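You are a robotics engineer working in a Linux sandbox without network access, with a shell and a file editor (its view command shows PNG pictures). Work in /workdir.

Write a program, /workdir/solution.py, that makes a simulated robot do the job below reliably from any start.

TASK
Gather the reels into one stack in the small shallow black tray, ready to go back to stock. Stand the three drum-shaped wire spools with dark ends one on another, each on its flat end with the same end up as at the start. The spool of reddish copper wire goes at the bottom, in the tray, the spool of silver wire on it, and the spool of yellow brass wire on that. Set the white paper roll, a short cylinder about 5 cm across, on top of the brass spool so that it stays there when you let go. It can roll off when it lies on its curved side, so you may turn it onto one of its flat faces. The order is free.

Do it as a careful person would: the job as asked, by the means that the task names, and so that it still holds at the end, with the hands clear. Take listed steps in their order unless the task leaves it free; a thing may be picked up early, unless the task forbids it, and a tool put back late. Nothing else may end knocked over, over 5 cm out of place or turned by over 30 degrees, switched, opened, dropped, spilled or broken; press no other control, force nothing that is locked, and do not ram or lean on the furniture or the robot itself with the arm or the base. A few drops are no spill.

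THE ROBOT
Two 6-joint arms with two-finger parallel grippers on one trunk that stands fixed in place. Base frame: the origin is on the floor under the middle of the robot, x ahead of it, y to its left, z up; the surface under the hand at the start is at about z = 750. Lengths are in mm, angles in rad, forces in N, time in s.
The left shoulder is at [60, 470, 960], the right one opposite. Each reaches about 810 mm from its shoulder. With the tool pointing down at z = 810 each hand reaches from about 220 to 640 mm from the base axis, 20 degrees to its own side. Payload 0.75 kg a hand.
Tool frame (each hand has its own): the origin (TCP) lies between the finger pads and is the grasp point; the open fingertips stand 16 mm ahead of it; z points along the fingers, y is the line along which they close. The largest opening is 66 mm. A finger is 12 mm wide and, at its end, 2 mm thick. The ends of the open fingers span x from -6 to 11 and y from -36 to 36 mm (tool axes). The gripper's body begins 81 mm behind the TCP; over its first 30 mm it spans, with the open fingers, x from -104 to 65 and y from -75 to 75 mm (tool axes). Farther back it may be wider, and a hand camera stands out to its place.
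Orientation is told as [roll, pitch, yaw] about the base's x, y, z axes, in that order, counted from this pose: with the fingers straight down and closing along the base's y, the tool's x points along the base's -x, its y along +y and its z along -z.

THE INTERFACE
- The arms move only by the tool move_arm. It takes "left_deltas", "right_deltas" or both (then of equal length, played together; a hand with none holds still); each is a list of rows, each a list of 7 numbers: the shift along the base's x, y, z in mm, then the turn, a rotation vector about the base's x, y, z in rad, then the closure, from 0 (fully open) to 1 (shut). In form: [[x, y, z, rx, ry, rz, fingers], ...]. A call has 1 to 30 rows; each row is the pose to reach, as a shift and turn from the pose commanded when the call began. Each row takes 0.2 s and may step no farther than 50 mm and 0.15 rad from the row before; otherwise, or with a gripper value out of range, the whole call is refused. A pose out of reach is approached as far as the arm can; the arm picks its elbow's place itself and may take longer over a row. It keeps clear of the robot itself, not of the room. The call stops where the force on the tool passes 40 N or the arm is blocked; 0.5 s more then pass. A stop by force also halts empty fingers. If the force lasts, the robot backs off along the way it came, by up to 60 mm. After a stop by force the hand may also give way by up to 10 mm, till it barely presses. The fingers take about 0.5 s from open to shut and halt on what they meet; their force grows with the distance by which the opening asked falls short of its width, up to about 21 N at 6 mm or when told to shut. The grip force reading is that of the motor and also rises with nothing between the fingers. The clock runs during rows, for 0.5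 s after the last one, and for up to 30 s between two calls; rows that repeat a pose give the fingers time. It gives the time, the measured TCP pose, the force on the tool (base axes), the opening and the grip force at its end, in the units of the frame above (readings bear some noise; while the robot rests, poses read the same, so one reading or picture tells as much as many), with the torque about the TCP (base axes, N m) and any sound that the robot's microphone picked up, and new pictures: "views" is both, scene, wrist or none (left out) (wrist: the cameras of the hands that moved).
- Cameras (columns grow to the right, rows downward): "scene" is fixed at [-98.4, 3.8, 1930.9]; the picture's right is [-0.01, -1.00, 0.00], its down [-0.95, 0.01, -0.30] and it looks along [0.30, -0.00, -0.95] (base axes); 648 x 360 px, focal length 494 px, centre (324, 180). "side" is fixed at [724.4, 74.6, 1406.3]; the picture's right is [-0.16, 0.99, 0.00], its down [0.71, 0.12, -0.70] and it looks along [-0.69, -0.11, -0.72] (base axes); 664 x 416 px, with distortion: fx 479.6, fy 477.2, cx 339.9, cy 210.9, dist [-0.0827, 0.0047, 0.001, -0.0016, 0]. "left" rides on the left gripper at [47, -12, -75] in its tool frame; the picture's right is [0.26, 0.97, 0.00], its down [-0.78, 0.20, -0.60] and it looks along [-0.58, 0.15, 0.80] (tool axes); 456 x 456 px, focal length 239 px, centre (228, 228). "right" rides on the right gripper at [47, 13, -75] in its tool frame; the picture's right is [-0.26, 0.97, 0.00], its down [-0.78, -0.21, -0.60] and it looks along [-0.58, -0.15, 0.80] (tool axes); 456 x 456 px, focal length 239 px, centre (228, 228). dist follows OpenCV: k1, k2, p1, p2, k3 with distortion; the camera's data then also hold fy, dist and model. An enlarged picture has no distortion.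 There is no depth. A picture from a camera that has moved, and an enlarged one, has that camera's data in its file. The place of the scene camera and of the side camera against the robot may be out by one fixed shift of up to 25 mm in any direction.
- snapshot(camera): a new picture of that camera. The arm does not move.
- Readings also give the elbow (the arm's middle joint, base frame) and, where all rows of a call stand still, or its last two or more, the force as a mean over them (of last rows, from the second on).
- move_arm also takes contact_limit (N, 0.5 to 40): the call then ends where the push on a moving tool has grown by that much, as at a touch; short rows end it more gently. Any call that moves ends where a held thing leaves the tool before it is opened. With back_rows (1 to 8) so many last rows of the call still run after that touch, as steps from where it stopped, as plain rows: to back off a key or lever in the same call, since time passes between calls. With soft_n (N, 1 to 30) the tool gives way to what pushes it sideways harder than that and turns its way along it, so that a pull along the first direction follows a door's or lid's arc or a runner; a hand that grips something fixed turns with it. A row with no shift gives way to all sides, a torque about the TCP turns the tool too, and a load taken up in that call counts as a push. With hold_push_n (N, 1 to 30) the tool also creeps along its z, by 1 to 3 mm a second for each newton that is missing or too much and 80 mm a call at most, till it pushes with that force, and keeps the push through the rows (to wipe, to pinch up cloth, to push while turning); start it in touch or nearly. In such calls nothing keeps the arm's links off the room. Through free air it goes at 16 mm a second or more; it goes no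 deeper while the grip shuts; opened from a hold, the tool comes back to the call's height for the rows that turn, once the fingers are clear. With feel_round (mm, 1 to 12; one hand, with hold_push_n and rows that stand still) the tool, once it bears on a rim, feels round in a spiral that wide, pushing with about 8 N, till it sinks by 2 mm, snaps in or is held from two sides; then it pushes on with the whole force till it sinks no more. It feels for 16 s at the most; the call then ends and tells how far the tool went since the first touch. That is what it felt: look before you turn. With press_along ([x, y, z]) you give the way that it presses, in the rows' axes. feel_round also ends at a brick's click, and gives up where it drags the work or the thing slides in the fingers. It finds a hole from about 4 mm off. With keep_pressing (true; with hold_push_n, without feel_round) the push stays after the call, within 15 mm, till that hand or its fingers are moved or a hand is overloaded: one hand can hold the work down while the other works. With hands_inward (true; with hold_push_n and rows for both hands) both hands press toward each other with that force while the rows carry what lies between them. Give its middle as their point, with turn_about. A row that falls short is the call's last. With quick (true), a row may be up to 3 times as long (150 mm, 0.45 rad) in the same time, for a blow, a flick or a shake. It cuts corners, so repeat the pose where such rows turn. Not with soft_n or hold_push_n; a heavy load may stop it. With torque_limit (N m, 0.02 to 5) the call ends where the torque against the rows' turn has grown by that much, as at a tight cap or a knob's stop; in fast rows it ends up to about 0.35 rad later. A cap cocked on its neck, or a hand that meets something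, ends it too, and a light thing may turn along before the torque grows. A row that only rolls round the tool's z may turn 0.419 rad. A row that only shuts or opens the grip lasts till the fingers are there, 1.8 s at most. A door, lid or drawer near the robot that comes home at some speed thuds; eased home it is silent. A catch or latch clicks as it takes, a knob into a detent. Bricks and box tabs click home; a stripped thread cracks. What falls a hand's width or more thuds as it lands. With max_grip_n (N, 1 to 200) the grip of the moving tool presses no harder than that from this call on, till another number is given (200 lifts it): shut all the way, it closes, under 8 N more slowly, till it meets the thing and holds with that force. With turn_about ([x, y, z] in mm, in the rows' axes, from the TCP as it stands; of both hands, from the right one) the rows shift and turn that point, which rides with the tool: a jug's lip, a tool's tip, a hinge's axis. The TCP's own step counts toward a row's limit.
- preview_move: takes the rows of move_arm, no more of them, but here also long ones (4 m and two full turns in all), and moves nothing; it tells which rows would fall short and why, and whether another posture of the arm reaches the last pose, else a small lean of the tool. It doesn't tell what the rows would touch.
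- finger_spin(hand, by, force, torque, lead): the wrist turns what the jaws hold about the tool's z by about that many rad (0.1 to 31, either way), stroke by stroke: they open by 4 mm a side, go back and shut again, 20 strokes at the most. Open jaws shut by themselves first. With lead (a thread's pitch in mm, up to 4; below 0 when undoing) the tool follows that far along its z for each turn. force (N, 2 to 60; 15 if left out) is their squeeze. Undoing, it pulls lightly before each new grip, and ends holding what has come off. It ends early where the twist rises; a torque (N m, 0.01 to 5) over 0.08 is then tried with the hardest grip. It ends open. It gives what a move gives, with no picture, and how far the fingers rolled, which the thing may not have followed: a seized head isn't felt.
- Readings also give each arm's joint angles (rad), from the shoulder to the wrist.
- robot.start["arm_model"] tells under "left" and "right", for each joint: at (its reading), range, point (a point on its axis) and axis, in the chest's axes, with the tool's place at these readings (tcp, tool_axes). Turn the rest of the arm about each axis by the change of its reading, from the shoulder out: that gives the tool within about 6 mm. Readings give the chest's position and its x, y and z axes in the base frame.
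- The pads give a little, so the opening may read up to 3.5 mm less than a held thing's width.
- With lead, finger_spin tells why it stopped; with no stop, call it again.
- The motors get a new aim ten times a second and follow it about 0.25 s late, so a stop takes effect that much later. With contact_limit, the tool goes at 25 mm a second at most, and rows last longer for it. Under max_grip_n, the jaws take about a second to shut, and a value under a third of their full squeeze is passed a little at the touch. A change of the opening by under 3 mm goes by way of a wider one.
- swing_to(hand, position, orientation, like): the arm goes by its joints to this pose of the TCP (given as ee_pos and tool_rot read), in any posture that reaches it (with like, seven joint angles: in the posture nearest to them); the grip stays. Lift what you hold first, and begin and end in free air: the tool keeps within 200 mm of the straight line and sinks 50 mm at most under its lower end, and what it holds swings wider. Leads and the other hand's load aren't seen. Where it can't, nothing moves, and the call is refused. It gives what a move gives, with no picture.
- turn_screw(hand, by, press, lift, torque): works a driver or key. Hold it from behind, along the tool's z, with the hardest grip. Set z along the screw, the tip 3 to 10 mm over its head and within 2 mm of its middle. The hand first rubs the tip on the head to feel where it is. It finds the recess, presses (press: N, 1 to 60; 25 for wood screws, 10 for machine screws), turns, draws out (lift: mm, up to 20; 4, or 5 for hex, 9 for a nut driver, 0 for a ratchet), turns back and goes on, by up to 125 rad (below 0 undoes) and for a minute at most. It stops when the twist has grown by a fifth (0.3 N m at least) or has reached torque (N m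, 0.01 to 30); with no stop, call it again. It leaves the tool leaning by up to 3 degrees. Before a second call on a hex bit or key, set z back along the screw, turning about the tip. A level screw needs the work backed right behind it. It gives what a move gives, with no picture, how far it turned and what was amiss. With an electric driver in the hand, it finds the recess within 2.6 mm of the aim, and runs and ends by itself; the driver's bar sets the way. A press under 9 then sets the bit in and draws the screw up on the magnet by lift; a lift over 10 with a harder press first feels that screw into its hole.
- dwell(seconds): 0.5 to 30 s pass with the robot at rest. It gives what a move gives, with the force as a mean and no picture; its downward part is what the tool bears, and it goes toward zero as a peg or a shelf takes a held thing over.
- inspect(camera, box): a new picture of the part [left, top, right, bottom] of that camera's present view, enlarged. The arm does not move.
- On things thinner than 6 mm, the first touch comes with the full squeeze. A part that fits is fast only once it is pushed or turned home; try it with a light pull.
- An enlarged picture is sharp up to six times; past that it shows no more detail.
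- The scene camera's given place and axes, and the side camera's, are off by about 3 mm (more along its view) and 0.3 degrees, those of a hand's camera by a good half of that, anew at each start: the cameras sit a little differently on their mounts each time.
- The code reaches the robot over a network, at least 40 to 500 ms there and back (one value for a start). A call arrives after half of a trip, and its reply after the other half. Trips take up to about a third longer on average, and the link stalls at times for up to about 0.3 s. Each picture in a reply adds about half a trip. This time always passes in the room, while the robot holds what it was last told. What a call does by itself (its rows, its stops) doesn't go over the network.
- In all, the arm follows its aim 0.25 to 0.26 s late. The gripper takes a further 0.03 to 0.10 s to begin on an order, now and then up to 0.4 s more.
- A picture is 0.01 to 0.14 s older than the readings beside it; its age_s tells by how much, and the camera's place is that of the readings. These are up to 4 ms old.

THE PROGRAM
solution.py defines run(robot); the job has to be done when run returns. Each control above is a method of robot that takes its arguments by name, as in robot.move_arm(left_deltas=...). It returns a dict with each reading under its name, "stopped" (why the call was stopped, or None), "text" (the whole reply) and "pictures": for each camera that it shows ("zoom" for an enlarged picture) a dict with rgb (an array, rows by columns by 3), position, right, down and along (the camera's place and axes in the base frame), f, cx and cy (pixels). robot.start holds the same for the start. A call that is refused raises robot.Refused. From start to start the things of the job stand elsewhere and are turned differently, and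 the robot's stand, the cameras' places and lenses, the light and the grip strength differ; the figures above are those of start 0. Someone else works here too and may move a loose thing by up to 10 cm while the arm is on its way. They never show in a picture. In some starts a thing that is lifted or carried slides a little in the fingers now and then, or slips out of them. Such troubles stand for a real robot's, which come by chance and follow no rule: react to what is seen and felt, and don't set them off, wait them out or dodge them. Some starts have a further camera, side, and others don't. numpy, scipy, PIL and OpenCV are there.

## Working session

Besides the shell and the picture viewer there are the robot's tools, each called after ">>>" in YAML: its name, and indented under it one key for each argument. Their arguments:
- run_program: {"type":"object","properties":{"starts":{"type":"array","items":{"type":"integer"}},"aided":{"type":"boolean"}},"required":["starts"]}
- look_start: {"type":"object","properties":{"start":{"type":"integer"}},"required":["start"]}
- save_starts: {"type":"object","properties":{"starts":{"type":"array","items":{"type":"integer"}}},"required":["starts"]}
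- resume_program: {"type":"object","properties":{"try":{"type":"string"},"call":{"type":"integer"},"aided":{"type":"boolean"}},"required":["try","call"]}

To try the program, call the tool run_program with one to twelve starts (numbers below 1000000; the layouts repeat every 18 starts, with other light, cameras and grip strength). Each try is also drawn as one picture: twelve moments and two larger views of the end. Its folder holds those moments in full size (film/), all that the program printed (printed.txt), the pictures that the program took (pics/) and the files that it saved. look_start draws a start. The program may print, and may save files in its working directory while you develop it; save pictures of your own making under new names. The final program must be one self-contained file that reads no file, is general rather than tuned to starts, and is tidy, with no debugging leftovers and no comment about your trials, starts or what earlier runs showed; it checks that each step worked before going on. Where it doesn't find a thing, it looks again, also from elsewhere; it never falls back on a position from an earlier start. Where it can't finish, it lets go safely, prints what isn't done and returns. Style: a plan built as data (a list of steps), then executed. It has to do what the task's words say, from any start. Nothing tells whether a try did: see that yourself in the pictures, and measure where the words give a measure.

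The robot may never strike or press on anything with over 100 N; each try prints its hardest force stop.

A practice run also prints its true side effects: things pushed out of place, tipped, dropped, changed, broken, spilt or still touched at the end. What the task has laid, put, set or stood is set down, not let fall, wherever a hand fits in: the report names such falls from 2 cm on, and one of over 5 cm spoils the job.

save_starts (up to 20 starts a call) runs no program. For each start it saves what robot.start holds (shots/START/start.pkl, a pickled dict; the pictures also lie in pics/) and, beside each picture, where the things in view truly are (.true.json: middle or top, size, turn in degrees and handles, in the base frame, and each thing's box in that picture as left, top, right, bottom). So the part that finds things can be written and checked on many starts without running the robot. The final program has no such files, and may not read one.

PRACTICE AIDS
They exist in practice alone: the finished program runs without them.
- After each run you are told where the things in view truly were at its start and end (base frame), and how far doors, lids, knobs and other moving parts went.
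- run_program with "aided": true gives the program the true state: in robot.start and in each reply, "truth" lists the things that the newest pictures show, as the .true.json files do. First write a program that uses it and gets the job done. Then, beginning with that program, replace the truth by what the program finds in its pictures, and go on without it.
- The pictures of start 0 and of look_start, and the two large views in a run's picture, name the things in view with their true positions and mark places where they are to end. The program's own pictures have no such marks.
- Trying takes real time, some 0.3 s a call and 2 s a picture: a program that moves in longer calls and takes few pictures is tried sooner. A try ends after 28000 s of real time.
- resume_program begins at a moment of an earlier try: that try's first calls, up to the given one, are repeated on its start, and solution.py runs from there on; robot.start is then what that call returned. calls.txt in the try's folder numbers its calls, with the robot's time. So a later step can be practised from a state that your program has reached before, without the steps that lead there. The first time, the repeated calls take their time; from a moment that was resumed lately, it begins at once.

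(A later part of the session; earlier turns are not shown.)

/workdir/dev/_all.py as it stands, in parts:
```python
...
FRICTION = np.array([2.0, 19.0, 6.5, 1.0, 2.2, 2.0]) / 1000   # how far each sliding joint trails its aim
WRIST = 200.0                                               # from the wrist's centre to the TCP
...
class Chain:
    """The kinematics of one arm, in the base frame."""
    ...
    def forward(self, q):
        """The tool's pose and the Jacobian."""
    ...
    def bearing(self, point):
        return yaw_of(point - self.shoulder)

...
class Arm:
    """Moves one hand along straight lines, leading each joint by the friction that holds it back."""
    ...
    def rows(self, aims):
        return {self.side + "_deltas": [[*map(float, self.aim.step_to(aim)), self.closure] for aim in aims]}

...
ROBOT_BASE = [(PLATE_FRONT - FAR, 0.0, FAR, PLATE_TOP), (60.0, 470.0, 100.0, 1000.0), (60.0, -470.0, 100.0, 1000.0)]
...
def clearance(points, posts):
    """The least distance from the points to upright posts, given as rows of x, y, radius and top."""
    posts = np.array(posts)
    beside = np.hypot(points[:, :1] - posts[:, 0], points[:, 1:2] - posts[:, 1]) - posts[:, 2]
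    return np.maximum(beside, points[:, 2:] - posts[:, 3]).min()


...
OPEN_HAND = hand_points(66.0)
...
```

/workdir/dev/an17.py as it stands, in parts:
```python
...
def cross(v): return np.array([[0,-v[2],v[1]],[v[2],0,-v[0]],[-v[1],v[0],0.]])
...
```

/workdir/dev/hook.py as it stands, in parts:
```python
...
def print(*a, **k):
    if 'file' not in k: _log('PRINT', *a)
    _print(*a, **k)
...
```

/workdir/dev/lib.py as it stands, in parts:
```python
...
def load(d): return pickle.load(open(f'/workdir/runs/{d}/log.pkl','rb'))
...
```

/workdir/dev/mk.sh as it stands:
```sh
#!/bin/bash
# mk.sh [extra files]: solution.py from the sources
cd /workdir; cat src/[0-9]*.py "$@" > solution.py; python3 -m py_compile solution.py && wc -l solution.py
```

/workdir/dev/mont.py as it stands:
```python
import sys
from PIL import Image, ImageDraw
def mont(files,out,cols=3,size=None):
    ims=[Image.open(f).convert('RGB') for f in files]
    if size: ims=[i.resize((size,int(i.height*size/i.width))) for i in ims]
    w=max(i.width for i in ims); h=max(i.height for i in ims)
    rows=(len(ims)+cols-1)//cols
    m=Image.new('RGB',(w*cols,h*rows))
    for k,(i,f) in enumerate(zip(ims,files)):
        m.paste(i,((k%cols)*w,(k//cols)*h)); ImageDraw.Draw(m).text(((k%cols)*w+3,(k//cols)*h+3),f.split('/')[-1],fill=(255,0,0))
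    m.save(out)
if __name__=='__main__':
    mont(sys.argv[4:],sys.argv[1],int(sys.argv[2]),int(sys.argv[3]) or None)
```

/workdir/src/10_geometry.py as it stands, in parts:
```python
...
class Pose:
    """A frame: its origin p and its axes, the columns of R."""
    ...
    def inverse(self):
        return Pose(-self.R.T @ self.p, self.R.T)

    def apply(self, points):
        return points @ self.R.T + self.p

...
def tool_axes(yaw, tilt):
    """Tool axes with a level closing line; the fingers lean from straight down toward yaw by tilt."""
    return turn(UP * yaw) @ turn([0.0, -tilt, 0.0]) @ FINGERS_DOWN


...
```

View /workdir/runs/007_start19/film.png

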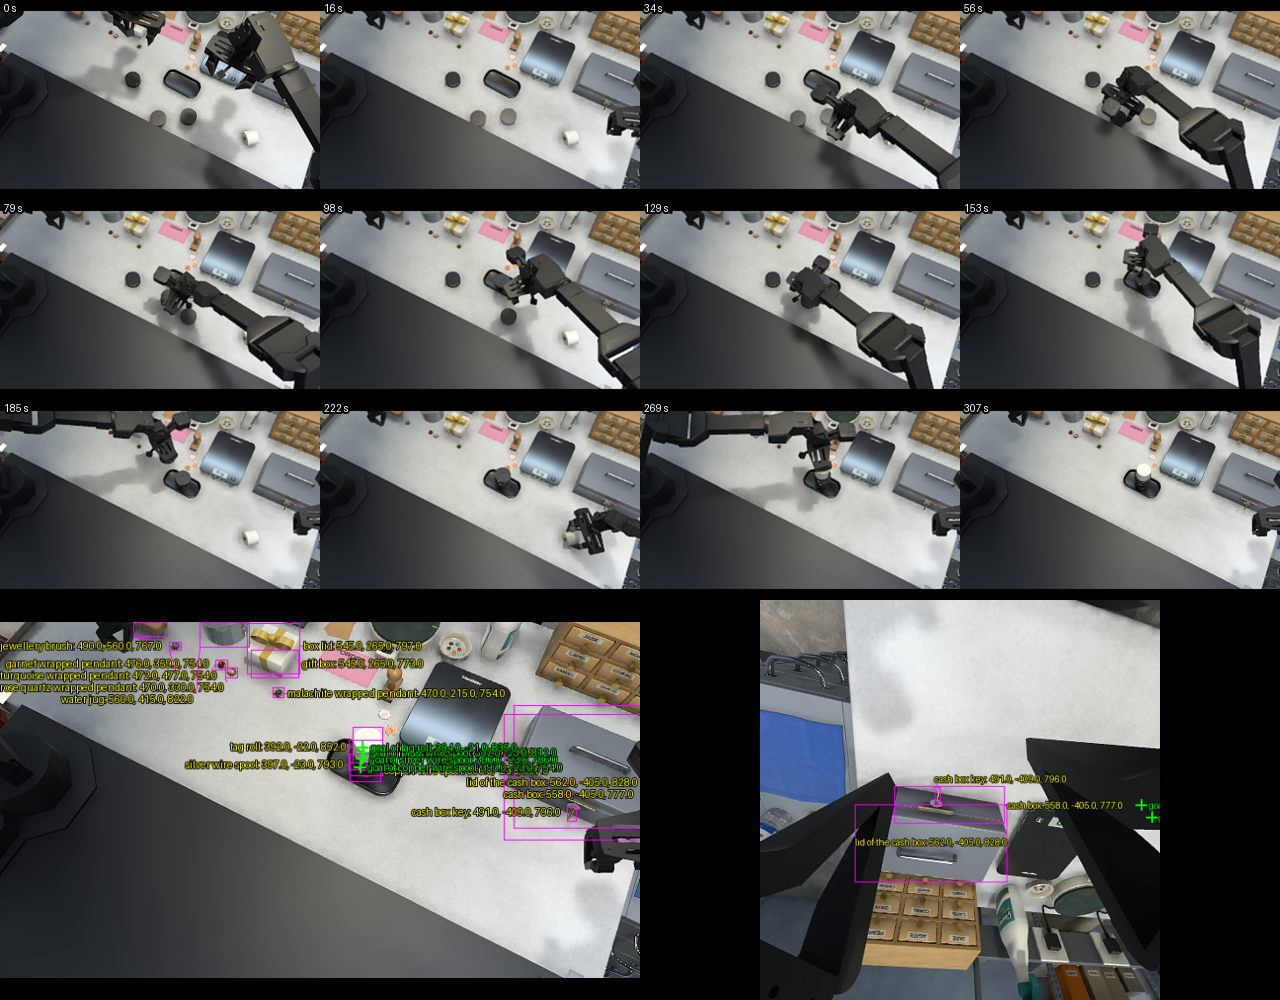

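```bash
cd /workdir; cut -c1-150 runs/007_start19/out.txt | sed -n '201,300p' | grep -v measure_grip.\\[ ; cd runs/007_start19; python3 ../../dev/mont.py /workdir/view/a.png 4 340 v037.jpg v040.jpg v046.jpg v053.jpg v055.jpg v059.jpg v063.jpg v067.jpg v070.jpg v075.jpg v080.jpg v085.jpg
```

```text
  237 TRUTH tag roll [391.0, -21.0, 859.0] -105.0
  237    approach r to [382 -13 870] off [0.2 -4.2 -4.3] 0.9deg gap 47.5
  237     v076 measure_grip Roll   sup 0.92 seen 0.79 d [0.3 0.1 0.3] [0.1 -0.2 -0.0] sd [2.4 1.1 2.5]
  237     v077 measure      Tray   sup 0.00 seen 0.00 d [0.0 0.0 0.0] [0.0 0.0 0.0] sd [2.4 2.4 2.8]
  237     v078 measure      Spool  sup 0.00 seen 0.00 d [0.0 0.0 0.0] [0.0 0.0 0.0] sd [2.3 2.3 2.8]
  237     v079 measure      Spool  sup 0.73 seen 0.13 d [2.3 -2.7 1.6] [-0.0 -0.3 -0.0] sd [2.3 2.2 2.8]
  237     v080 measure      Spool  sup 0.76 seen 0.80 d [4.0 -2.2 1.2] [0.2 -0.4 -1.0] sd [2.2 2.1 2.8]
  240 TRUTH tag roll [395.0, -18.0, 866.0] -52.0
  240    approach r to [382 -13 870] off [0.3 1.2 1.9] 0.5deg gap 47.5
  240     v081 measure_grip Roll   sup 0.92 seen 0.79 d [-0.1 -0.0 -0.0] [-0.1 -0.0 -0.0] sd [2.4 1.1 2.5]
  240     v082 measure      Tray   sup 0.00 seen 0.00 d [0.0 0.0 0.0] [0.0 0.0 0.0] sd [1.2 1.0 1.2]
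  240     v083 measure      Spool  sup 0.00 seen 0.00 d [0.0 0.0 0.0] [0.0 0.0 0.0] sd [1.2 1.0 1.2]
  240     v084 measure      Spool  sup 0.21 seen 0.07 d [0.7 -0.8 1.3] [-0.2 -0.2 0.1] sd [1.1 0.9 1.2]
  240     v085 measure      Spool  sup 0.77 seen 0.69 d [0.4 0.0 0.2] [0.1 -0.2 -0.1] sd [0.9 0.8 1.1]
  242    approach r to [382 -13 870] off [-1.1 1.3 0.9] 0.2deg gap 47.5
  242     v086 measure_grip Roll   sup 0.94 seen 0.55 d [-0.0 -0.0 -0.1] [-0.1 0.4 0.0] sd [2.4 1.1 2.5]
  242     v087 measure      Tray   sup 0.00 seen 0.00 d [0.0 0.0 0.0] [0.0 0.0 0.0] sd [1.2 1.0 1.2]
  242     v088 measure      Spool  sup 0.00 seen 0.00 d [0.0 0.0 0.0] [0.0 0.0 0.0] sd [1.2 0.9 1.2]
  242     v089 measure      Spool  sup 0.64 seen 0.08 d [0.1 -0.7 -0.1] [0.0 -0.3 -0.1] sd [1.1 0.9 1.2]
  242     v090 measure      Spool  sup 0.78 seen 0.72 d [0.3 0.1 -0.1] [0.1 -0.2 -0.1] sd [0.9 0.8 1.0]
  244 TRUTH tag roll [396.0, -15.0, 852.0] 136.0
  244    lower True z off -0.2 gap 47.5 F [-4.4, -11.0, 8.3]
  246    set_fingers gap 65.6 grip 0.1 at [383.5 -8.7 857.5]
  248 check_stand right roll
  253    travel r to [308 -115 981] off [-2.7 6.1 7.1] 2.2deg gap 65.6
  253     v091 measure      Tray   sup 0.83 seen 0.75 d [0.2 0.4 1.1] [0.1 0.2 -0.3] sd [6.7 6.8 5.6]
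  253     v092 measure      Spool  sup 0.52 seen 0.59 d [0.1 0.6 -0.5] [0.3 -0.1 0.4] sd [0.7 0.7 1.5]
  253     v093 measure      Spool  sup 0.46 seen 0.39 d [0.3 -0.3 -0.7] [-0.4 -0.3 0.1] sd [0.7 0.7 1.4]
  253     v094 measure      Spool  sup 0.62 seen 0.74 d [2.2 -1.0 2.0] [0.1 -0.4 -0.2] sd [0.8 0.7 1.4]
  253     v095 measure      Roll   sup 0.93 seen 1.00 d [3.5 0.3 1.2] [0.0 -0.3 -0.1] sd [4.5 4.5 1.9]
  253 PRINT While trying to stand the roll on the brass spool: the roll stands off centre.
  253 recover 
  256 take left yaw -0.97 tilt 0.30 tip 0.0 roll
  269    travel l to [387 -11 941] off [-3.3 1.0 3.3] 0.5deg gap 65.9
  269     v096 measure      Roll   sup 0.92 seen 0.99 d [2.6 0.4 2.2] [-0.0 2.0 -0.2] sd [3.6 3.1 3.9]
  272    approach l to [388 -12 901] off [-2.6 0.2 2.9] 0.6deg gap 65.9
  272     v097 measure      Roll   sup 0.86 seen 1.00 d [1.4 0.0 0.5] [0.1 0.7 0.1] sd [1.7 1.5 2.1]
  274    approach l to [388 -12 901] off [0.5 -0.8 -0.0] 0.3deg gap 65.9
  274     v098 measure      Roll   sup 0.85 seen 1.00 d [0.1 -0.3 -0.1] [0.0 0.5 0.1] sd [1.2 1.0 1.5]
  276    lower True z off -1.0 gap 65.9 F [2.9, -2.7, 6.4]
  278    set_fingers gap 48.6 grip 28.8 at [387.9 -12.7 861.1]
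  279 TRUTH tag roll [395.0, -16.0, 869.0] 120.0
  279     v099 measure_grip Roll   sup 0.86 seen 0.61 d [-0.0 -0.0 -0.3] [0.1 0.4 0.0] sd [1.5 2.1 2.5]
  279 set_on left yaw -0.97 tilt 0.30 tip 0.0 brass spool
  282 TRUTH tag roll [328.0, -62.0, 880.0] -24.0
  282    travel l to [321 -59 889] off [-0.2 0.7 -0.6] 0.3deg gap 48.6
  282     v100 measure_grip Roll   sup 0.91 seen 0.68 d [-0.0 0.0 -0.0] [0.0 0.0 -0.0] sd [1.5 2.1 2.5]
  282     v101 measure      Tray   sup 0.90 seen 0.25 d [-0.4 3.2 -3.4] [0.8 0.1 -0.5] sd [2.6 2.6 2.9]
  282     v102 measure      Spool  sup 0.41 seen 0.62 d [-1.7 3.3 0.4] [0.1 -0.5 -0.0] sd [0.9 1.9 1.8]
  282     v103 measure      Spool  sup 0.47 seen 0.44 d [-0.4 1.5 -1.4] [-0.4 0.9 1.4] sd [1.0 1.8 1.7]
  282     v104 measure      Spool  sup 0.71 seen 0.99 d [1.1 1.7 -0.0] [0.3 1.1 -0.5] sd [0.8 0.6 1.4]
  285 TRUTH tag roll [391.0, -19.0, 875.0] -24.0
  285    travel l to [384 -17 886] off [-1.3 -0.1 2.1] 0.2deg gap 48.3
  287 TRUTH tag roll [392.0, -18.0, 866.0] -30.0
  287    approach l to [384 -17 872] off [-0.7 1.2 7.9] 0.6deg gap 48.3
  287     v105 measure_grip Roll   sup 0.90 seen 0.69 d [0.4 -0.8 -2.1] [-1.0 -1.6 0.0] sd [1.5 2.1 2.5]
  287     v106 measure      Tray   sup 0.93 seen 0.45 d [-0.2 -2.1 2.7] [-0.2 -0.0 -0.7] sd [2.5 2.4 2.8]
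  287     v107 measure      Spool  sup 0.37 seen 0.27 d [-0.2 -1.8 1.1] [-0.4 -0.1 0.0] sd [0.5 0.6 1.0]
  287     v108 measure      Spool  sup 0.26 seen 0.37 d [-1.4 0.7 -0.8] [0.1 0.2 0.1] sd [0.6 0.6 1.0]
  287     v109 measure      Spool  sup 0.39 seen 0.66 d [1.4 -2.7 2.2] [0.1 0.3 1.9] sd [0.6 0.6 1.0]
  290 TRUTH tag roll [391.0, -19.0, 863.0] -1.0
  290    approach l to [384 -16 874] off [-0.6 -0.1 0.3] 0.4deg gap 48.3
  290     v110 measure_grip Roll   sup 0.91 seen 0.69 d [0.0 0.0 0.0] [0.0 0.0 -0.0] sd [1.5 2.1 2.5]
  290     v111 measure      Tray   sup 0.92 seen 0.47 d [-0.2 -0.1 -0.3] [0.1 0.1 -0.4] sd [1.6 1.6 1.9]
  290     v112 measure      Spool  sup 0.44 seen 0.28 d [-0.2 0.1 0.4] [-0.2 0.4 0.0] sd [0.5 0.6 1.0]
  290     v113 measure      Spool  sup 0.33 seen 0.23 d [0.5 -0.8 0.7] [-0.2 -0.1 -0.1] sd [0.5 0.5 0.9]
  290     v114 measure      Spool  sup 0.51 seen 0.65 d [1.9 -1.3 0.9] [-0.4 -0.3 1.4] sd [0.6 0.6 0.9]
  292 TRUTH tag roll [392.0, -22.0, 852.0] 24.0
  292    lower True z off 0.2 gap 48.3 F [4.9, -6.6, 11.3]
  295    set_fingers gap 65.9 grip 0.0 at [384.0 -18.6 862.7]
  297 check_stand left roll
  300    travel l to [310 93 981] off [2.0 -1.1 1.2] 0.3deg gap 65.9
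  300     v115 measure      Tray   sup 0.90 seen 0.76 d [-2.0 -0.8 -1.9] [0.2 0.4 -0.6] sd [4.5 4.2 4.3]
  300     v116 measure      Spool  sup 0.34 seen 0.46 d [-1.7 -0.5 -0.4] [-0.3 0.6 0.3] sd [0.6 0.7 1.3]
  300     v117 measure      Spool  sup 0.45 seen 0.47 d [-1.6 -0.5 0.4] [0.2 0.6 -0.1] sd [0.6 0.7 1.3]
  300     v118 measure      Spool  sup 0.69 seen 0.75 d [-0.9 -1.4 0.1] [0.1 0.4 0.3] sd [0.6 0.7 1.3]
  300     v119 measure      Roll   sup 0.97 seen 1.00 d [-1.6 -1.8 -0.7] [0.1 0.7 -0.0] sd [4.4 4.4 1.9]
  307 PRINT The stack stands.
  307 real 317 s
```

View /workdir/view/a.png

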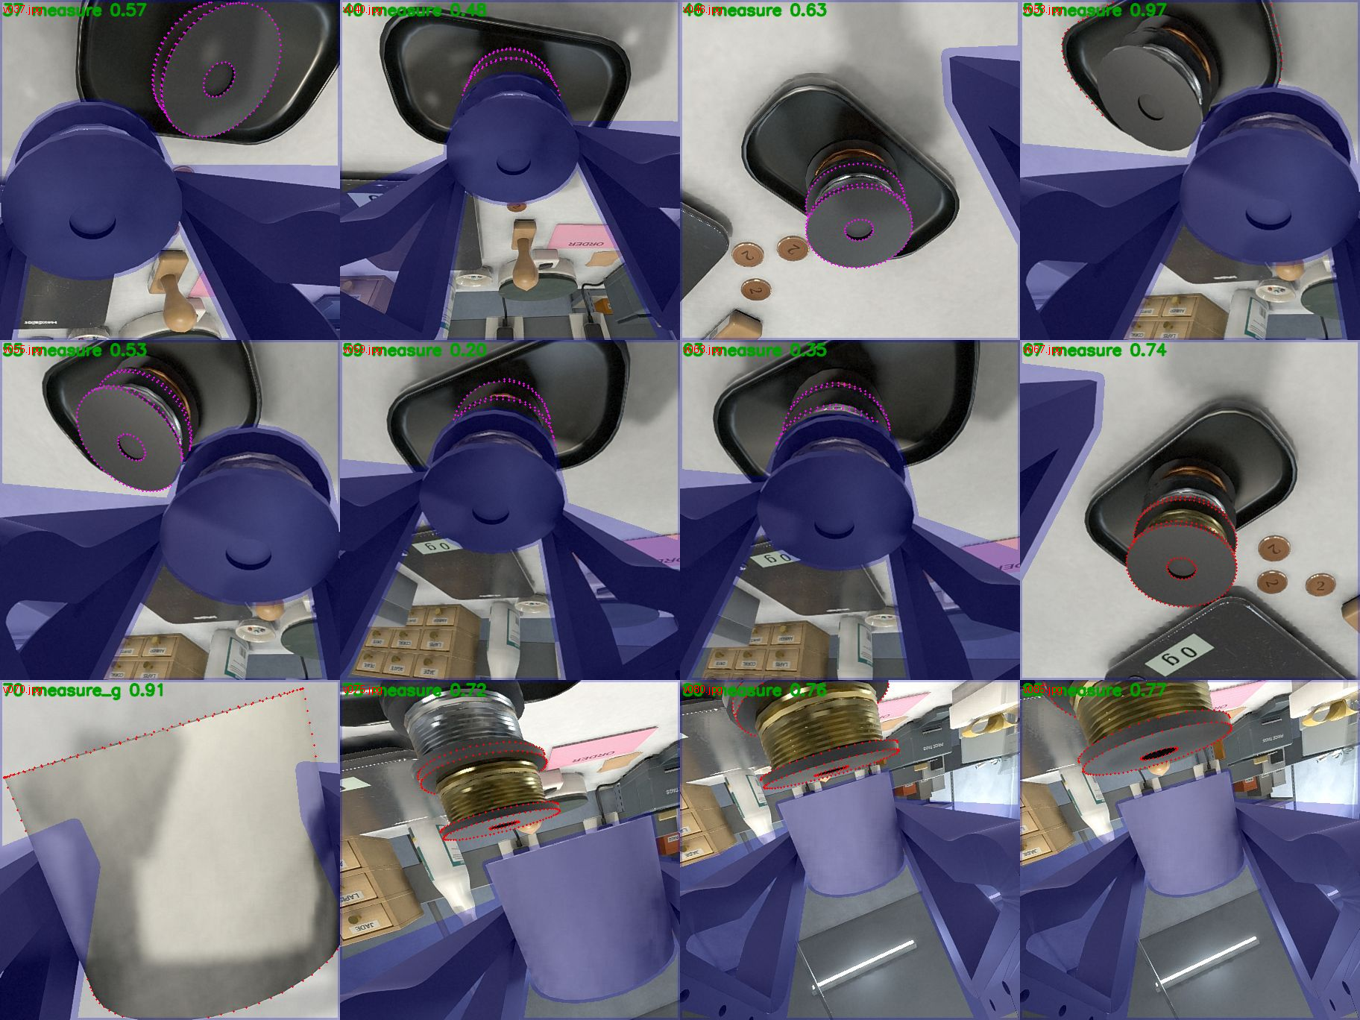

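```bash
cd /workdir; cat > dev/an40.py <<'E'
exec(open('/workdir/dev/lib.py').read())
def joint_moves(d):
    moves,start=pickle.load(open(f'/workdir/runs/{d}/moves.pkl','rb'))
    ch={s:Chain(start,s) for s in('left','right')}
    for m in moves:
        c=ch[m['side']]; q=c.inverse(Pose(*m['read']),m['q'],5)[0]; m['q']=q
        qa=[]; x=m['q0']
        for a in m['aims']:
            x=c.inverse(Pose(*a),x,12)[0]; qa.append(x)
        m['qa']=np.array(qa); m['chain']=c
    return moves
if __name__=='__main__':
    ms=joint_moves(sys.argv[1]); t0,t1=map(float,sys.argv[2:4])
    f=lambda v:' '.join('%6.1f'%(1000*x) for x in v)
    for m in ms:
        if t0<=m['t']<=t1:
            print('%4.0f %s n%2d | dq %s | lag %s | sag %s'%(m['t'],m['side'][0],len(m['qa']),f(m['q']-m['q0']),f(m['qa'][-1]-m['q']),f(m['sag'][1:3])))
E
python3 dev/an40.py 007_start19 38 92; python3 dev/an40.py 007_start19 228 246
```

```text
  38 r n12 | dq   75.0  564.0 -908.6   -7.2  325.0  434.5 | lag    6.2    8.5  -20.5  -15.3    6.2    7.9 | sag    0.0    1.6
  43 r n16 | dq   59.1  -69.6  187.9   15.4  -81.2 -1261.2 | lag    9.0  -49.8   32.9  -18.3  -44.5    7.0 | sag    0.0  -12.9
  46 r n16 | dq -101.2   83.6   40.0  397.3   86.1 -835.2 | lag    0.2   -2.2   19.1    3.9  -39.5   -8.2 | sag    0.0  -12.9
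  49 r n 8 | dq  -22.9   65.3   13.4   24.4 -102.2 -113.1 | lag    0.1   -8.0   19.9    6.0  -48.5  -13.3 | sag  -20.9   11.8
  51 r n 6 | dq   -2.6  -16.2    9.1    4.5  -15.2  -11.0 | lag   -0.7   -1.2   20.9    7.8  -43.5  -12.5 | sag  -26.7   12.2
  54 r n 6 | dq   -1.4    9.0    5.4    5.9    9.6   -2.7 | lag   -1.7   -7.4   25.4    7.1  -49.1  -10.6 | sag  -20.0   13.6
  56 r n 6 | dq   -1.2   -6.8   10.6    3.0   -2.1    7.0 | lag   -4.1   -9.9   24.6    6.6  -51.7  -16.3 | sag  -26.1   17.8
  58 r n 6 | dq   -5.6   -2.3    5.1    1.8    1.1  -10.4 | lag   -1.6  -13.3   27.2    7.9  -56.4  -16.1 | sag  -28.6   17.8
  60 r n 6 | dq   -1.6  -13.9   11.1    1.9  -11.2   -9.9 | lag    1.3   -5.9   24.9    6.8  -50.2   -7.5 | sag  -31.9   19.3
  63 r n 7 | dq    0.7  -73.3  -56.1   -9.1  119.8   56.3 | lag    2.7  -53.6   27.6    1.8  -50.8   -6.5 | sag  -24.6   19.3
  65 r n 6 | dq    0.9   -6.2   75.4    1.5  -55.9   -6.4 | lag    2.5   -1.8   17.7    6.5  -39.3   -9.9 | sag  -35.3   34.3
  67 r n 8 | dq    2.6   81.4    0.5    8.0  -54.8  -33.3 | lag   -2.8   -8.0   17.8   10.6  -51.6  -15.3 | sag  -20.5   10.4
  70 r n 7 | dq   -1.7   50.1   -0.9    6.4  -53.5  -25.3 | lag    1.0   -3.3   12.2   11.5  -49.2  -14.7 | sag  -26.7   10.4
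  71 r n 3 | dq   -0.8    8.4   -9.4    4.3  -12.5  -10.3 | lag    0.1   -6.6   18.9    7.0  -46.3   -8.6 | sag  -26.7   10.4
  73 r n 4 | dq   -0.0    0.0    0.3    0.5   -1.0    1.5 | lag    0.1   -6.6   18.6    6.5  -45.3  -10.1 | sag  -26.7   10.4
  74 r n 5 | dq   -1.2  -42.0   -8.5   -1.8   37.2   17.6 | lag    0.6  -47.8    7.6    2.6  -38.5   -6.1 | sag  -26.7   10.4
  79 r n20 | dq  -69.1 -268.4  474.9   27.8 -756.9 1231.1 | lag   12.2  -34.7    2.8  -43.1  -25.7   48.6 | sag  -30.5   15.5
  84 r n20 | dq   98.1   91.9 -298.4 -949.6  376.3 2238.9 | lag    1.1    5.2  -20.5   -1.3   12.3    5.6 | sag  -30.5   15.5
  86 r n 6 | dq  -43.8  110.4  -81.0  -15.4    2.9  -15.1 | lag   -2.1   18.4  -30.8    3.5   18.2   -1.4 | sag  -14.2  -20.3
  88 r n 5 | dq   -1.5   36.8  -12.4   -5.3  -14.4   12.4 | lag   -2.5   20.3  -31.0    1.8   14.7   -2.3 | sag   -1.2  -36.0
  90 r n 5 | dq    0.8   28.5   -3.7  -20.1  -22.7   26.1 | lag   -1.3   22.7  -32.3    7.9    8.5   -7.4 | sag    0.7  -36.2
  91 r n 4 | dq    0.2    3.0   -0.3   -1.2   -2.3    3.8 | lag   -1.6   19.6  -32.0    9.1   10.8  -11.2 | sag    0.7  -36.2
 228 r n18 | dq  583.7  241.8 -423.4 -370.9   23.2 -327.9 | lag    6.0  -16.0   -9.3  -20.4   -2.7   15.1 | sag   23.1  -16.6
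 232 r n17 | dq  470.8  196.4  -70.4 -1811.5  262.6 1875.6 | lag    3.1   15.1  -23.4   10.6   10.7   -0.0 | sag   23.1  -16.6
 235 r n 7 | dq -165.6  -14.5    4.6 -177.9  -90.5   67.9 | lag    1.2   16.6  -25.6   24.8    5.8  -16.8 | sag   -4.1  -16.6
 237 r n 5 | dq   -2.1   41.1   -3.1   -4.4   11.2   14.8 | lag    1.4   14.1  -25.1   20.6    8.5  -12.0 | sag   -2.6  -18.4
 240 r n 7 | dq   -2.2   -5.6   -9.4   -4.1    3.6   11.8 | lag    0.7   13.7  -21.3   23.7    4.3  -16.2 | sag   -5.2  -27.8
 242 r n 6 | dq    4.9   -2.7    5.2    8.2   -2.6   -2.5 | lag   -2.4   15.7  -20.6   15.3    7.4   -8.1 | sag   -5.5  -27.1
 244 r n 5 | dq   -0.7   41.7  -14.6  -29.5   15.4   43.8 | lag    0.2   15.2  -26.1   21.3    6.1  -13.0 | sag   -3.5  -26.6
 246 r n 4 | dq   -0.9    1.0   -1.7   -0.5   -0.7   -0.9 | lag    1.1   14.2  -24.4   21.8    6.8  -12.1 | sag   -3.5  -26.6
```

```bash
cd /workdir; cat > dev/an41.py <<'E'
exec(open('/workdir/dev/an40.py').read().split("if __name__")[0])
np.set_printoptions(precision=3)
for k in range(0,18,3):
    s=pickle.load(open(f'shots/{k}/start.pkl','rb')); print(k,s['left_tool_rot'],s['right_tool_rot'],s['left_ee_pos'],s['right_ee_pos'])
np.set_printoptions(precision=1)
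from scipy.optimize import least_squares
for d in sys.argv[1:]:
  allm=joint_moves(d)
  for side in('left','right'):
    ms=[m for m in allm if m['side']==side and not m['stopped'] and len(m['qa'])>3 and np.allclose(m['qa'][-1],m['qa'][-3],atol=1e-4) and abs(m['qa'][-1]-m['qa'][0]).max()>.003]
    if len(ms)<10: continue
    A=[];b=[];J_=[]
    for m in ms:
        tool,J=m['chain'].forward(m['q']); Ji=np.linalg.inv(J)
        qa=np.vstack([m['q0'],m['qa']]); 
        for j in range(6):
            # direction of the last stretch of this joint's aim
            x=qa[1:,j]; dd=x[-1]-x[::-1]; way=0
            for i,v in enumerate(dd):
                if abs(v)>2*FRICTION[j]+.008: way=np.sign(v); break
                if i>1 and abs(v)<abs(dd[i-1])-1e-4: break
            if not way: continue
            row=np.zeros(6+6+6); row[:3]=Ji[j,:3]; row[3:6]=Ji[j,3:]@tool.R/1000; row[6+j]=way/1000; row[12+j]=1/1000
            A.append(row); b.append(m['qa'][-1][j]-m['q'][j]); J_.append(j)
    A=np.array(A);b=np.array(b);J_=np.array(J_)
    for cols in(np.r_[6:18],np.r_[0:12],np.r_[0:18]):
        r=least_squares(lambda x:np.r_[(A[:,cols]@x-b)*1000,x*.02],np.zeros(len(cols)),loss='soft_l1',f_scale=2)
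        res=(A[:,cols]@r.x-b)*1000
        print(d,side,len(ms),r.x,'rms',np.array([np.sqrt(np.mean(res[J_==j]**2)) for j in range(6)]))
E
python3 dev/an41.py 007_start18 007_start19
```

```text
0 [0.01, 0.005, -0.002] [-0.009, 0.005, 0.002] [264.3, 119.8, 1073.6] [327.7, -133.8, 989.3]
3 [0.005, 0.013, -0.002] [-0.009, 0.005, 0.0] [445.8, 261.7, 977.5] [268.6, -109.7, 1075.1]
6 [0.004, 0.012, -0.002] [-0.014, 0.007, 0.002] [434.8, 359.4, 1058.6] [284.9, -53.9, 1055.8]
9 [0.009, 0.01, -0.002] [-0.01, 0.005, 0.0] [364.9, 204.7, 1044.0] [274.1, -94.5, 1074.4]
12 [0.009, 0.003, 0.0] [-0.007, 0.009, 0.002] [269.1, 109.9, 1075.0] [372.7, -188.1, 971.9]
15 [0.01, 0.007, 0.0] [-0.01, 0.007, 0.002] [314.8, 163.3, 1064.0] [341.0, -93.9, 1007.3]
007_start18 left 16 [ -3.1  23.6  12.3  -3.4   2.7  -1.1   9.1  -1.2 -15.9   3.4   3.9  13.2] rms [ 5.   5.8 10.6 17.   5.7 15.6]
007_start18 left 16 [  1.2  -1.6  -6.1 -11.2  10.3   0.2   2.2   0.9   4.9   3.4   4.6   2.6] rms [ 1.3 24.5  4.   2.5  3.8  3.7]
007_start18 left 16 [ -0.3  -1.2  -6.4 -11.7  12.5   0.6   1.7  21.5   6.8   3.    3.6   2.2  -1.3 -20.4  -8.   -1.5  -1.6  -1.4] rms [0.8 5.9 2.8 2.  2.3 3.6]
007_start18 right 41 [ 2.4 16.7  9.5  0.4  2.2 -3.2  6.2 -1.8 -6.5  2.6 -2.6  5.5] rms [ 6.9  9.9 19.4 20.9 22.7 15.9]
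007_start18 right 41 [ 1.   1.2 -8.8 17.8 11.2 -0.9  1.7 -4.2  5.4 -0.   4.2  1.9] rms [ 1.9 22.7  3.6  3.7  3.8  3.5]
007_start18 right 41 [  0.3   1.   -9.4  17.5  12.4   1.4   1.5  21.7   5.5   0.1   3.9   1.9  -0.9 -26.9  -4.7   1.    0.7  -2.6] rms [1.8 5.2 3.1 3.5 3.3 3.3]
007_start19 left 27 [ -1.   18.3  10.3   4.6  -0.5   2.3   9.9  -4.4 -16.5 -13.5   1.3  15.2] rms [ 3.2  5.3 15.8  9.2 24.5  7.3]
007_start19 left 27 [  1.3  -1.3  -8.2 -19.6  11.5  -0.1   2.5   0.1   2.2  -1.5   1.3  -0.9] rms [ 1.9 25.7  5.8  3.4  4.1  4.7]
007_start19 left 27 [ -1.6  -0.7 -10.  -18.2  14.9   1.6   2.1  18.4   4.2  -1.    0.3  -1.   -3.1 -18.4 -15.6   0.8   3.8  -1.5] rms [1.3 6.6 5.2 3.4 3.3 4.3]
007_start19 right 56 [ 3.4 18.6  4.5 -0.2 -1.1  1.5  2.9 -4.4 -4.4  4.3 -6.6 -5.9] rms [ 6.4 15.2 19.  13.3 27.1 14.3]
007_start19 right 56 [ 0.7  0.4 -7.4 15.9 12.  -1.   1.9 -3.9  2.   2.4  2.3  2.7] rms [ 2.  20.7  6.7  4.1  5.2  4. ]
007_start19 right 56 [  0.6   0.4  -9.   16.3  12.9   1.5   1.8  19.6   4.4   2.5   2.3   2.2  -0.7 -28.6  -7.1  -0.    2.7  -2.8] rms [2.  5.9 5.4 3.8 4.8 3.9]
```

```bash
cd /workdir; cat > dev/an42.py <<'E'
exec(open('/workdir/dev/an40.py').read().split("if __name__")[0])
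from scipy.optimize import least_squares
def samples(dirs):
    S=[];g=0
    for d in dirs:
      allm=joint_moves(d)
      for side in('left','right'):
        ms=[m for m in allm if m['side']==side and not m['stopped'] and len(m['qa'])>3 and np.allclose(m['qa'][-1],m['qa'][-3],atol=1e-4) and abs(m['qa'][-1]-m['qa'][0]).max()>.003]
        if len(ms)<8: continue
        for m in ms:
            c=m['chain']; tool,J=c.forward(m['q']); Ji=np.linalg.inv(J)
            wrist=tool.p-WRIST*tool.R[:,2]
            lev=lambda p:(J[:3].T+np.cross(J[3:].T,p-tool.p))[:,2]   # rise of the point per rad
            # elbow lever for joint 2
            cc=Chain.__new__(Chain); cc.__dict__.update(c.__dict__); cc.tool=Pose(c.points[2]); q=m['q'].copy(); q[2:]=c.at[2:]; elbow=cc.forward(q)[0].p
            for j in range(6):
                x=m['qa'][:,j]; dd=x[-1]-x[::-1]; way=0
                for i,v in enumerate(dd):
                    if abs(v)>2*FRICTION[j]+.008: way=np.sign(v); break
                    if i>1 and abs(v)<abs(dd[i-1])-1e-4: break
                if not way: continue
                k=next(i for i,v in enumerate(dd) if abs(v)>1e-4)
                S.append(dict(g=g,j=j,way=way,lag=1000*(x[-1]-m['q'][j]),off=np.r_[Ji[j,:3]*1000,Ji[j,3:]@tool.R],elbow=lev(elbow)[j]*(j<2),wrist=lev(wrist)[j]*(j<3),tcp=lev(tool.p)[j],cam=lev(tool.apply(np.array([50,0,-100.])))[j],held=m['held'],speed=abs(dd[k])*1000,t=m['t'],d=d,side=side,z=tool.p[2],dq=1000*(m['q'][j]-m['q0'][j]),force=m['force']))
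        g+=1
    return S,g
def fit(S,G,feat,label):
    F=[feat(s) for s in S]; names=list(dict.fromkeys(k for f in F for k in f))
    A=np.zeros((len(S),6*G+len(names)))
    for i,(s,f) in enumerate(zip(S,F)):
        A[i,6*s['g']:6*s['g']+6]=s['off']
        for k,v in f.items(): A[i,6*G+names.index(k)]=v
    b=np.array([s['lag'] for s in S]); J=np.array([s['j'] for s in S]); w=np.ones(len(b))
    for _ in range(15):
        x=np.linalg.solve((A.T*w)@A+.001*np.eye(A.shape[1]),(A.T*w)@b); res=b-A@x; w=1/(1+(res/3)**2)
    print(label,'mad',np.array([1.48*np.median(abs(res[J==j])) for j in range(6)]),'rms',np.array([np.sqrt(np.mean(res[J==j]**2)) for j in range(6)]))
    print('   ',' '.join('%s=%.1f'%(k,v) for k,v in sorted(zip(names,x[6*G:]))))
    return x,res
if __name__=='__main__':
    S,G=samples(sys.argv[1:]); print(len(S))
    fit(S,G,lambda s:{'F%d'%s['j']:s['way'],'c%d'%s['j']:1},'const')
    def f(s):
        j=s['j']; r={'F%d'%j:s['way']}
        if j: 
            if j==1: r['e1']=s['elbow']/300
            if j<3: r['w%d'%j]=s['wrist']/300
            if j<5: r['t%d'%j]=(s['tcp']-s['wrist'])/300
            if j>2: r['k%d'%j]=s['cam']/300
            if j<5 and s['held']: r['h%s%d'%(s['held'][-1],j)]=s['tcp']/300
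        return r
    x,res=fit(S,G,f,'gravity'); print(x[:6*G].reshape(-1,6))
    def f2(s):
        r=f(s); j=s['j']
        if j in(1,2): r['Fw%d'%j]=s['way']*abs(s['wrist'])/300
        r['v%d'%j]=s['way']*min(s['speed'],50)/50
        return r
    x,res=fit(S,G,f2,'load friction')
E
python3 dev/an42.py 007_start18 007_start19
```

```text
558
const mad [2.  4.6 3.7 3.3 3.6 3.5] rms [1.8 6.  4.6 4.  4.1 4. ]
    F0=2.0 F1=21.2 F2=5.0 F3=1.8 F4=2.9 F5=1.6 c0=-0.0 c1=-26.8 c2=-6.4 c3=0.3 c4=1.4 c5=-0.9
gravity mad [1.7 3.  3.7 3.  4.1 3.6] rms [1.8 4.6 4.4 3.4 4.1 4. ]
    F0=2.1 F1=18.7 F2=5.2 F3=0.8 F4=2.5 F5=2.0 e1=1.2 hl1=-1.2 hl2=1.4 hl3=-4.0 hl4=6.0 k3=3.8 k4=-1.3 k5=-23.2 t1=13.8 t2=-0.8 t3=20.6 t4=0.5 w1=15.2 w2=6.1
[[  0.7  -1.   -7.3 -12.9  12.3   0.8]
 [  0.2   0.9  -9.5  16.9  13.3  -0.7]
 [  0.4  -0.7  -9.6 -17.4  15.6  -0.3]
 [  0.6   0.4  -7.9  15.9  12.9  -1.6]]
load friction mad [1.7 3.  3.  2.6 3.6 3.7] rms [1.7 4.3 4.1 3.4 3.9 3.9]
    F0=1.4 F1=5.3 F2=13.2 F3=-0.2 F4=3.8 F5=1.9 Fw1=8.6 Fw2=-7.2 e1=5.0 hl1=1.1 hl2=-0.9 hl3=-7.5 hl4=7.8 k3=1.3 k4=-4.9 k5=1.2 t1=4.4 t2=-2.5 t3=20.0 t4=0.7 v0=12.6 v1=3.8 v2=-8.9 v3=14.2 v4=-4.4 v5=2.2 w1=14.0 w2=6.4
```

```bash
cd /workdir; cat > dev/exp5.py <<'E'


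def run(robot):
    out = open('out.txt', 'w')
    arm = Arm(robot, "right")
    first = True
    for y in (-150.0, 0.0):
      for twist in (0.0, -0.5, 0.6, 1.5):
        for tilt in (-0.15, 0.0, 0.15, 0.3, 0.45):
            xs = np.arange(290, 145, -5.0)
            poses = [Pose([x, y, 773], tool_axes(arm.chain.bearing(np.array([x, y, 0])) + twist, tilt)) for x in xs]
            text = robot.preview_move(**arm.rows(poses))["text"]
            rooms = [clearance(p.apply(OPEN_HAND), ROBOT_BASE[:1]) for p in poses]
            print(y, twist, tilt, text.replace('\n', ' | ')[:400], '##', [round(r) for r in rooms], file=out)
E
dev/mk.sh dev/exp5.py
```

```text
1320 solution.py
```

>>> run_program:
  starts: [18]
  aided: true

```text
start 18: the program ran to its end; ended at 6 s after 40 calls; force stops 0; side effects: none; picture: runs/008_start18/film.png
truly, at the start (base frame, mm): copper wire spool middle [294.0, 57.0, 763.0], turned 128.0 degrees; black tray top [396.0, -20.0, 754.0], turned -89.0 degrees; silver wire spool middle [242.0, -50.0, 763.0], turned -133.0 degrees; brass wire spool middle [357.0, 169.0, 763.0], turned 148.0 degrees; tag roll middle [336.0, -179.0, 775.0], turned -161.0 degrees; black tray middle [396.0, -20.0, 758.0], turned -89.0 degrees; bench scale tare button middle [499.0, -145.0, 769.0], slid to -0.0 (shut 0.0, open 2.0); coin middle [472.0, 38.0, 751.0], turned -90.0 degrees; coin middle [498.0, 15.0, 751.0], turned -20.0 degrees; bench scale middle [585.0, -90.0, 759.0], turned -90.0 degrees; malachite wrapped pendant middle [470.0, 265.0, 754.0], turned -90.0 degrees; coin middle [526.0, 42.0, 751.0], turned 50.0 degrees; cash box key middle [491.0, -359.0, 796.0], turned to 0.0 degrees (shut 0.0, open 90.0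); lid of the cash box middle [562.0, -355.0, 828.0], turned to -0.0 degrees (shut 0.0, open 100.0); box lid middle [545.0, 315.0, 797.0], turned -90.0 degrees; rubber stamp middle [585.0, 55.0, 789.0], turned 0.0 degrees
truly, at the end (base frame, mm): copper wire spool middle [294.0, 57.0, 763.0], turned 128.0 degrees; black tray top [396.0, -20.0, 754.0], turned -89.0 degrees; silver wire spool middle [242.0, -50.0, 763.0], turned -133.0 degrees; brass wire spool middle [357.0, 169.0, 763.0], turned 148.0 degrees; tag roll middle [336.0, -179.0, 775.0], turned -161.0 degrees; black tray middle [396.0, -20.0, 758.0], turned -89.0 degrees; bench scale tare button middle [499.0, -145.0, 769.0], slid to -0.0 (shut 0.0, open 2.0); coin middle [472.0, 38.0, 751.0], turned -90.0 degrees; coin middle [498.0, 15.0, 751.0], turned -20.0 degrees; bench scale middle [585.0, -90.0, 759.0], turned -90.0 degrees; malachite wrapped pendant middle [470.0, 265.0, 754.0], turned -90.0 degrees; coin middle [526.0, 42.0, 751.0], turned 50.0 degrees; cash box key middle [491.0, -359.0, 796.0], turned to 0.0 degrees (shut 0.0, open 90.0); lid of the cash box middle [562.0, -355.0, 828.0], turned to -0.0 degrees (shut 0.0, open 100.0); box lid middle [545.0, 315.0, 797.0], turned -90.0 degrees; rubber stamp middle [585.0, 55.0, 789.0], turned 0.0 degrees
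truly, parts that move: bench scale tare button slides from 0 (shut) to 2 (open) mm: -0 at the start, -0 to -0 on the way, -0 at the end; cash box key turns from 0 (shut) to 90 (open) degrees: 0 at the start, 0 to 0 on the way, 0 at the end; lid of the cash box turns from 0 (shut) to 100 (open) degrees: -0 at the start, -0 to -0 on the way, -0 at the end
```

```bash
cd /workdir; head -4 runs/008_start18/out.txt | cut -c1-620
```

```text
-150.0 0.0 -0.15 right hand would fall short: row 12, 13, 14, 15, 16, 17, 18, 19, 20, 21, 22, 23, 24, 25, 26, 27, 28, 29 (row 12: the arm would meet the robot's body; short by 4.0 mm and 0.017 rad; no clear posture reaches the last pose from here) ## [33, 29, 24, 21, 15, 10, 5, 4, 3, -2, -8, -13, -13, -16, -21, -26, -27, -30, -35, -40, -40, -45, -50, -51, -55, -58, -62, -65, -69]
-150.0 0.0 0.0 right hand would fall short: row 12, 13, 14, 15, 16, 17, 18, 19, 20, 21, 22, 23, 24, 25, 26, 27, 28, 29 (row 12: the arm would meet the robot's body; short by 8.0 mm and 0.017 rad; no clear posture reaches the last pose from here) ## [26, 23, 18, 16, 11, 6, 0, 0, 0, -5, -11, -16, -16, -17, -23, -28, -30, -31, -36, -41, -42, -45, -50, -52, -55, -60, -62, -66, -68]
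-150.0 0.0 0.15 right hand would fall short: row 11, 12, 13, 14, 15, 16, 17, 18, 19, 20, 21, 22, 23, 24, 25, 26, 27, 28, 29 (row 11: the arm would meet the robot's body; short by 7.0 mm and 0.017 rad; no clear posture reaches the last pose from here) ## [15, 15, 12, 12, 6, 1, -4, -5, -5, -8, -13, -18, -20, -20, -24, -29, -33, -33, -36, -41, -45, -45, -50, -54, -55, -60, -62, -66, -67]
-150.0 0.0 0.3 right hand would fall short: row 10, 11, 12, 13, 14, 15, 16, 17, 18, 19, 20, 21, 22, 23, 24, 25, 26, 27, 28, 29 (row 10: the arm would meet the robot's body; short by 5.0 mm and 0.017 rad; no clear posture reaches the last pose from here) ## [3, 3, 3, 3, 3, -3, -8, -11, -11, -11, -16, -21, -25, -25, -25, -30, -35, -37, -37, -42, -47, -48, -50, -55, -56, -59, -63, -66, -69]
```

```bash
cd /workdir; python3 - <<'E'
import re
for l in open('runs/008_start18/out.txt'):
    a=l.split(); rooms=eval(l.split('##')[1]); m=re.search(r'\(row (\d+): ([^;]*);',l)
    if not m: print(a[:3],'all ok',rooms[-1]); continue
    k=int(m[1])-1
    print(*a[:3],'first bad x',290-5*k,'room',rooms[k],m[2][:40])
E
```

```text
-150.0 0.0 -0.15 first bad x 235 room -13 the arm would meet the robot's body
-150.0 0.0 0.0 first bad x 235 room -16 the arm would meet the robot's body
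-150.0 0.0 0.15 first bad x 240 room -13 the arm would meet the robot's body
-150.0 0.0 0.3 first bad x 245 room -11 the arm would meet the robot's body
-150.0 0.0 0.45 first bad x 250 room -18 the arm would meet the robot's body
-150.0 -0.5 -0.15 first bad x 220 room -13 the arm would meet the robot's body
-150.0 -0.5 0.0 first bad x 230 room -8 the arm would meet the robot's body
-150.0 -0.5 0.15 first bad x 235 room -7 the arm would meet the robot's body
-150.0 -0.5 0.3 first bad x 245 room -17 the arm would meet the robot's body
-150.0 -0.5 0.45 first bad x 265 room -10 the arm would meet the robot's body
-150.0 0.6 -0.15 first bad x 235 room -15 the arm would meet the robot's body
-150.0 0.6 0.0 first bad x 235 room -14 the arm would meet the robot's body
-150.0 0.6 0.15 first bad x 230 room -16 the arm would meet the robot's body
-150.0 0.6 0.3 first bad x 230 room -15 the arm would meet the robot's body
-150.0 0.6 0.45 first bad x 230 room -18 the arm would meet the robot's body
-150.0 1.5 -0.15 first bad x 235 room -6 the arm would meet the robot's body
-150.0 1.5 0.0 first bad x 225 room -10 the arm would meet the robot's body
-150.0 1.5 0.15 first bad x 215 room -13 the arm would meet the robot's body
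-150.0 1.5 0.3 first bad x 210 room -11 the arm would meet the robot's body
-150.0 1.5 0.45 first bad x 205 room -10 the arm would meet the robot's body
0.0 0.0 -0.15 first bad x 235 room -13 the arm would meet the robot's body
0.0 0.0 0.0 first bad x 235 room -16 the arm would meet the robot's body
0.0 0.0 0.15 first bad x 240 room -14 the arm would meet the robot's body
0.0 0.0 0.3 first bad x 245 room -11 the arm would meet the robot's body
0.0 0.0 0.45 first bad x 245 room -18 the arm would meet the robot's body
0.0 -0.5 -0.15 first bad x 225 room -13 the arm would meet the robot's body
0.0 -0.5 0.0 first bad x 230 room -13 the arm would meet the robot's body
0.0 -0.5 0.15 first bad x 235 room -12 the arm would meet the robot's body
0.0 -0.5 0.3 first bad x 245 room -17 the arm would meet the robot's body
0.0 -0.5 0.45 first bad x 260 room -10 the arm would meet the robot's body
0.0 0.6 -0.15 first bad x 240 room -12 the arm would meet the robot's body
0.0 0.6 0.0 first bad x 235 room -16 the arm would meet the robot's body
0.0 0.6 0.15 first bad x 235 room -13 the arm would meet the robot's body
0.0 0.6 0.3 first bad x 230 room -11 the arm would meet the robot's body
0.0 0.6 0.45 first bad x 230 room -11 the arm would meet the robot's body
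0.0 1.5 -0.15 first bad x 230 room -5 the arm would meet the robot's body
0.0 1.5 0.0 first bad x 220 room -8 the arm would meet the robot's body
0.0 1.5 0.15 first bad x 210 room -12 the arm would meet the robot's body
0.0 1.5 0.3 first bad x 205 room -10 the arm would meet the robot's body
0.0 1.5 0.45 first bad x 195 room -11 the arm would meet the robot's body
```

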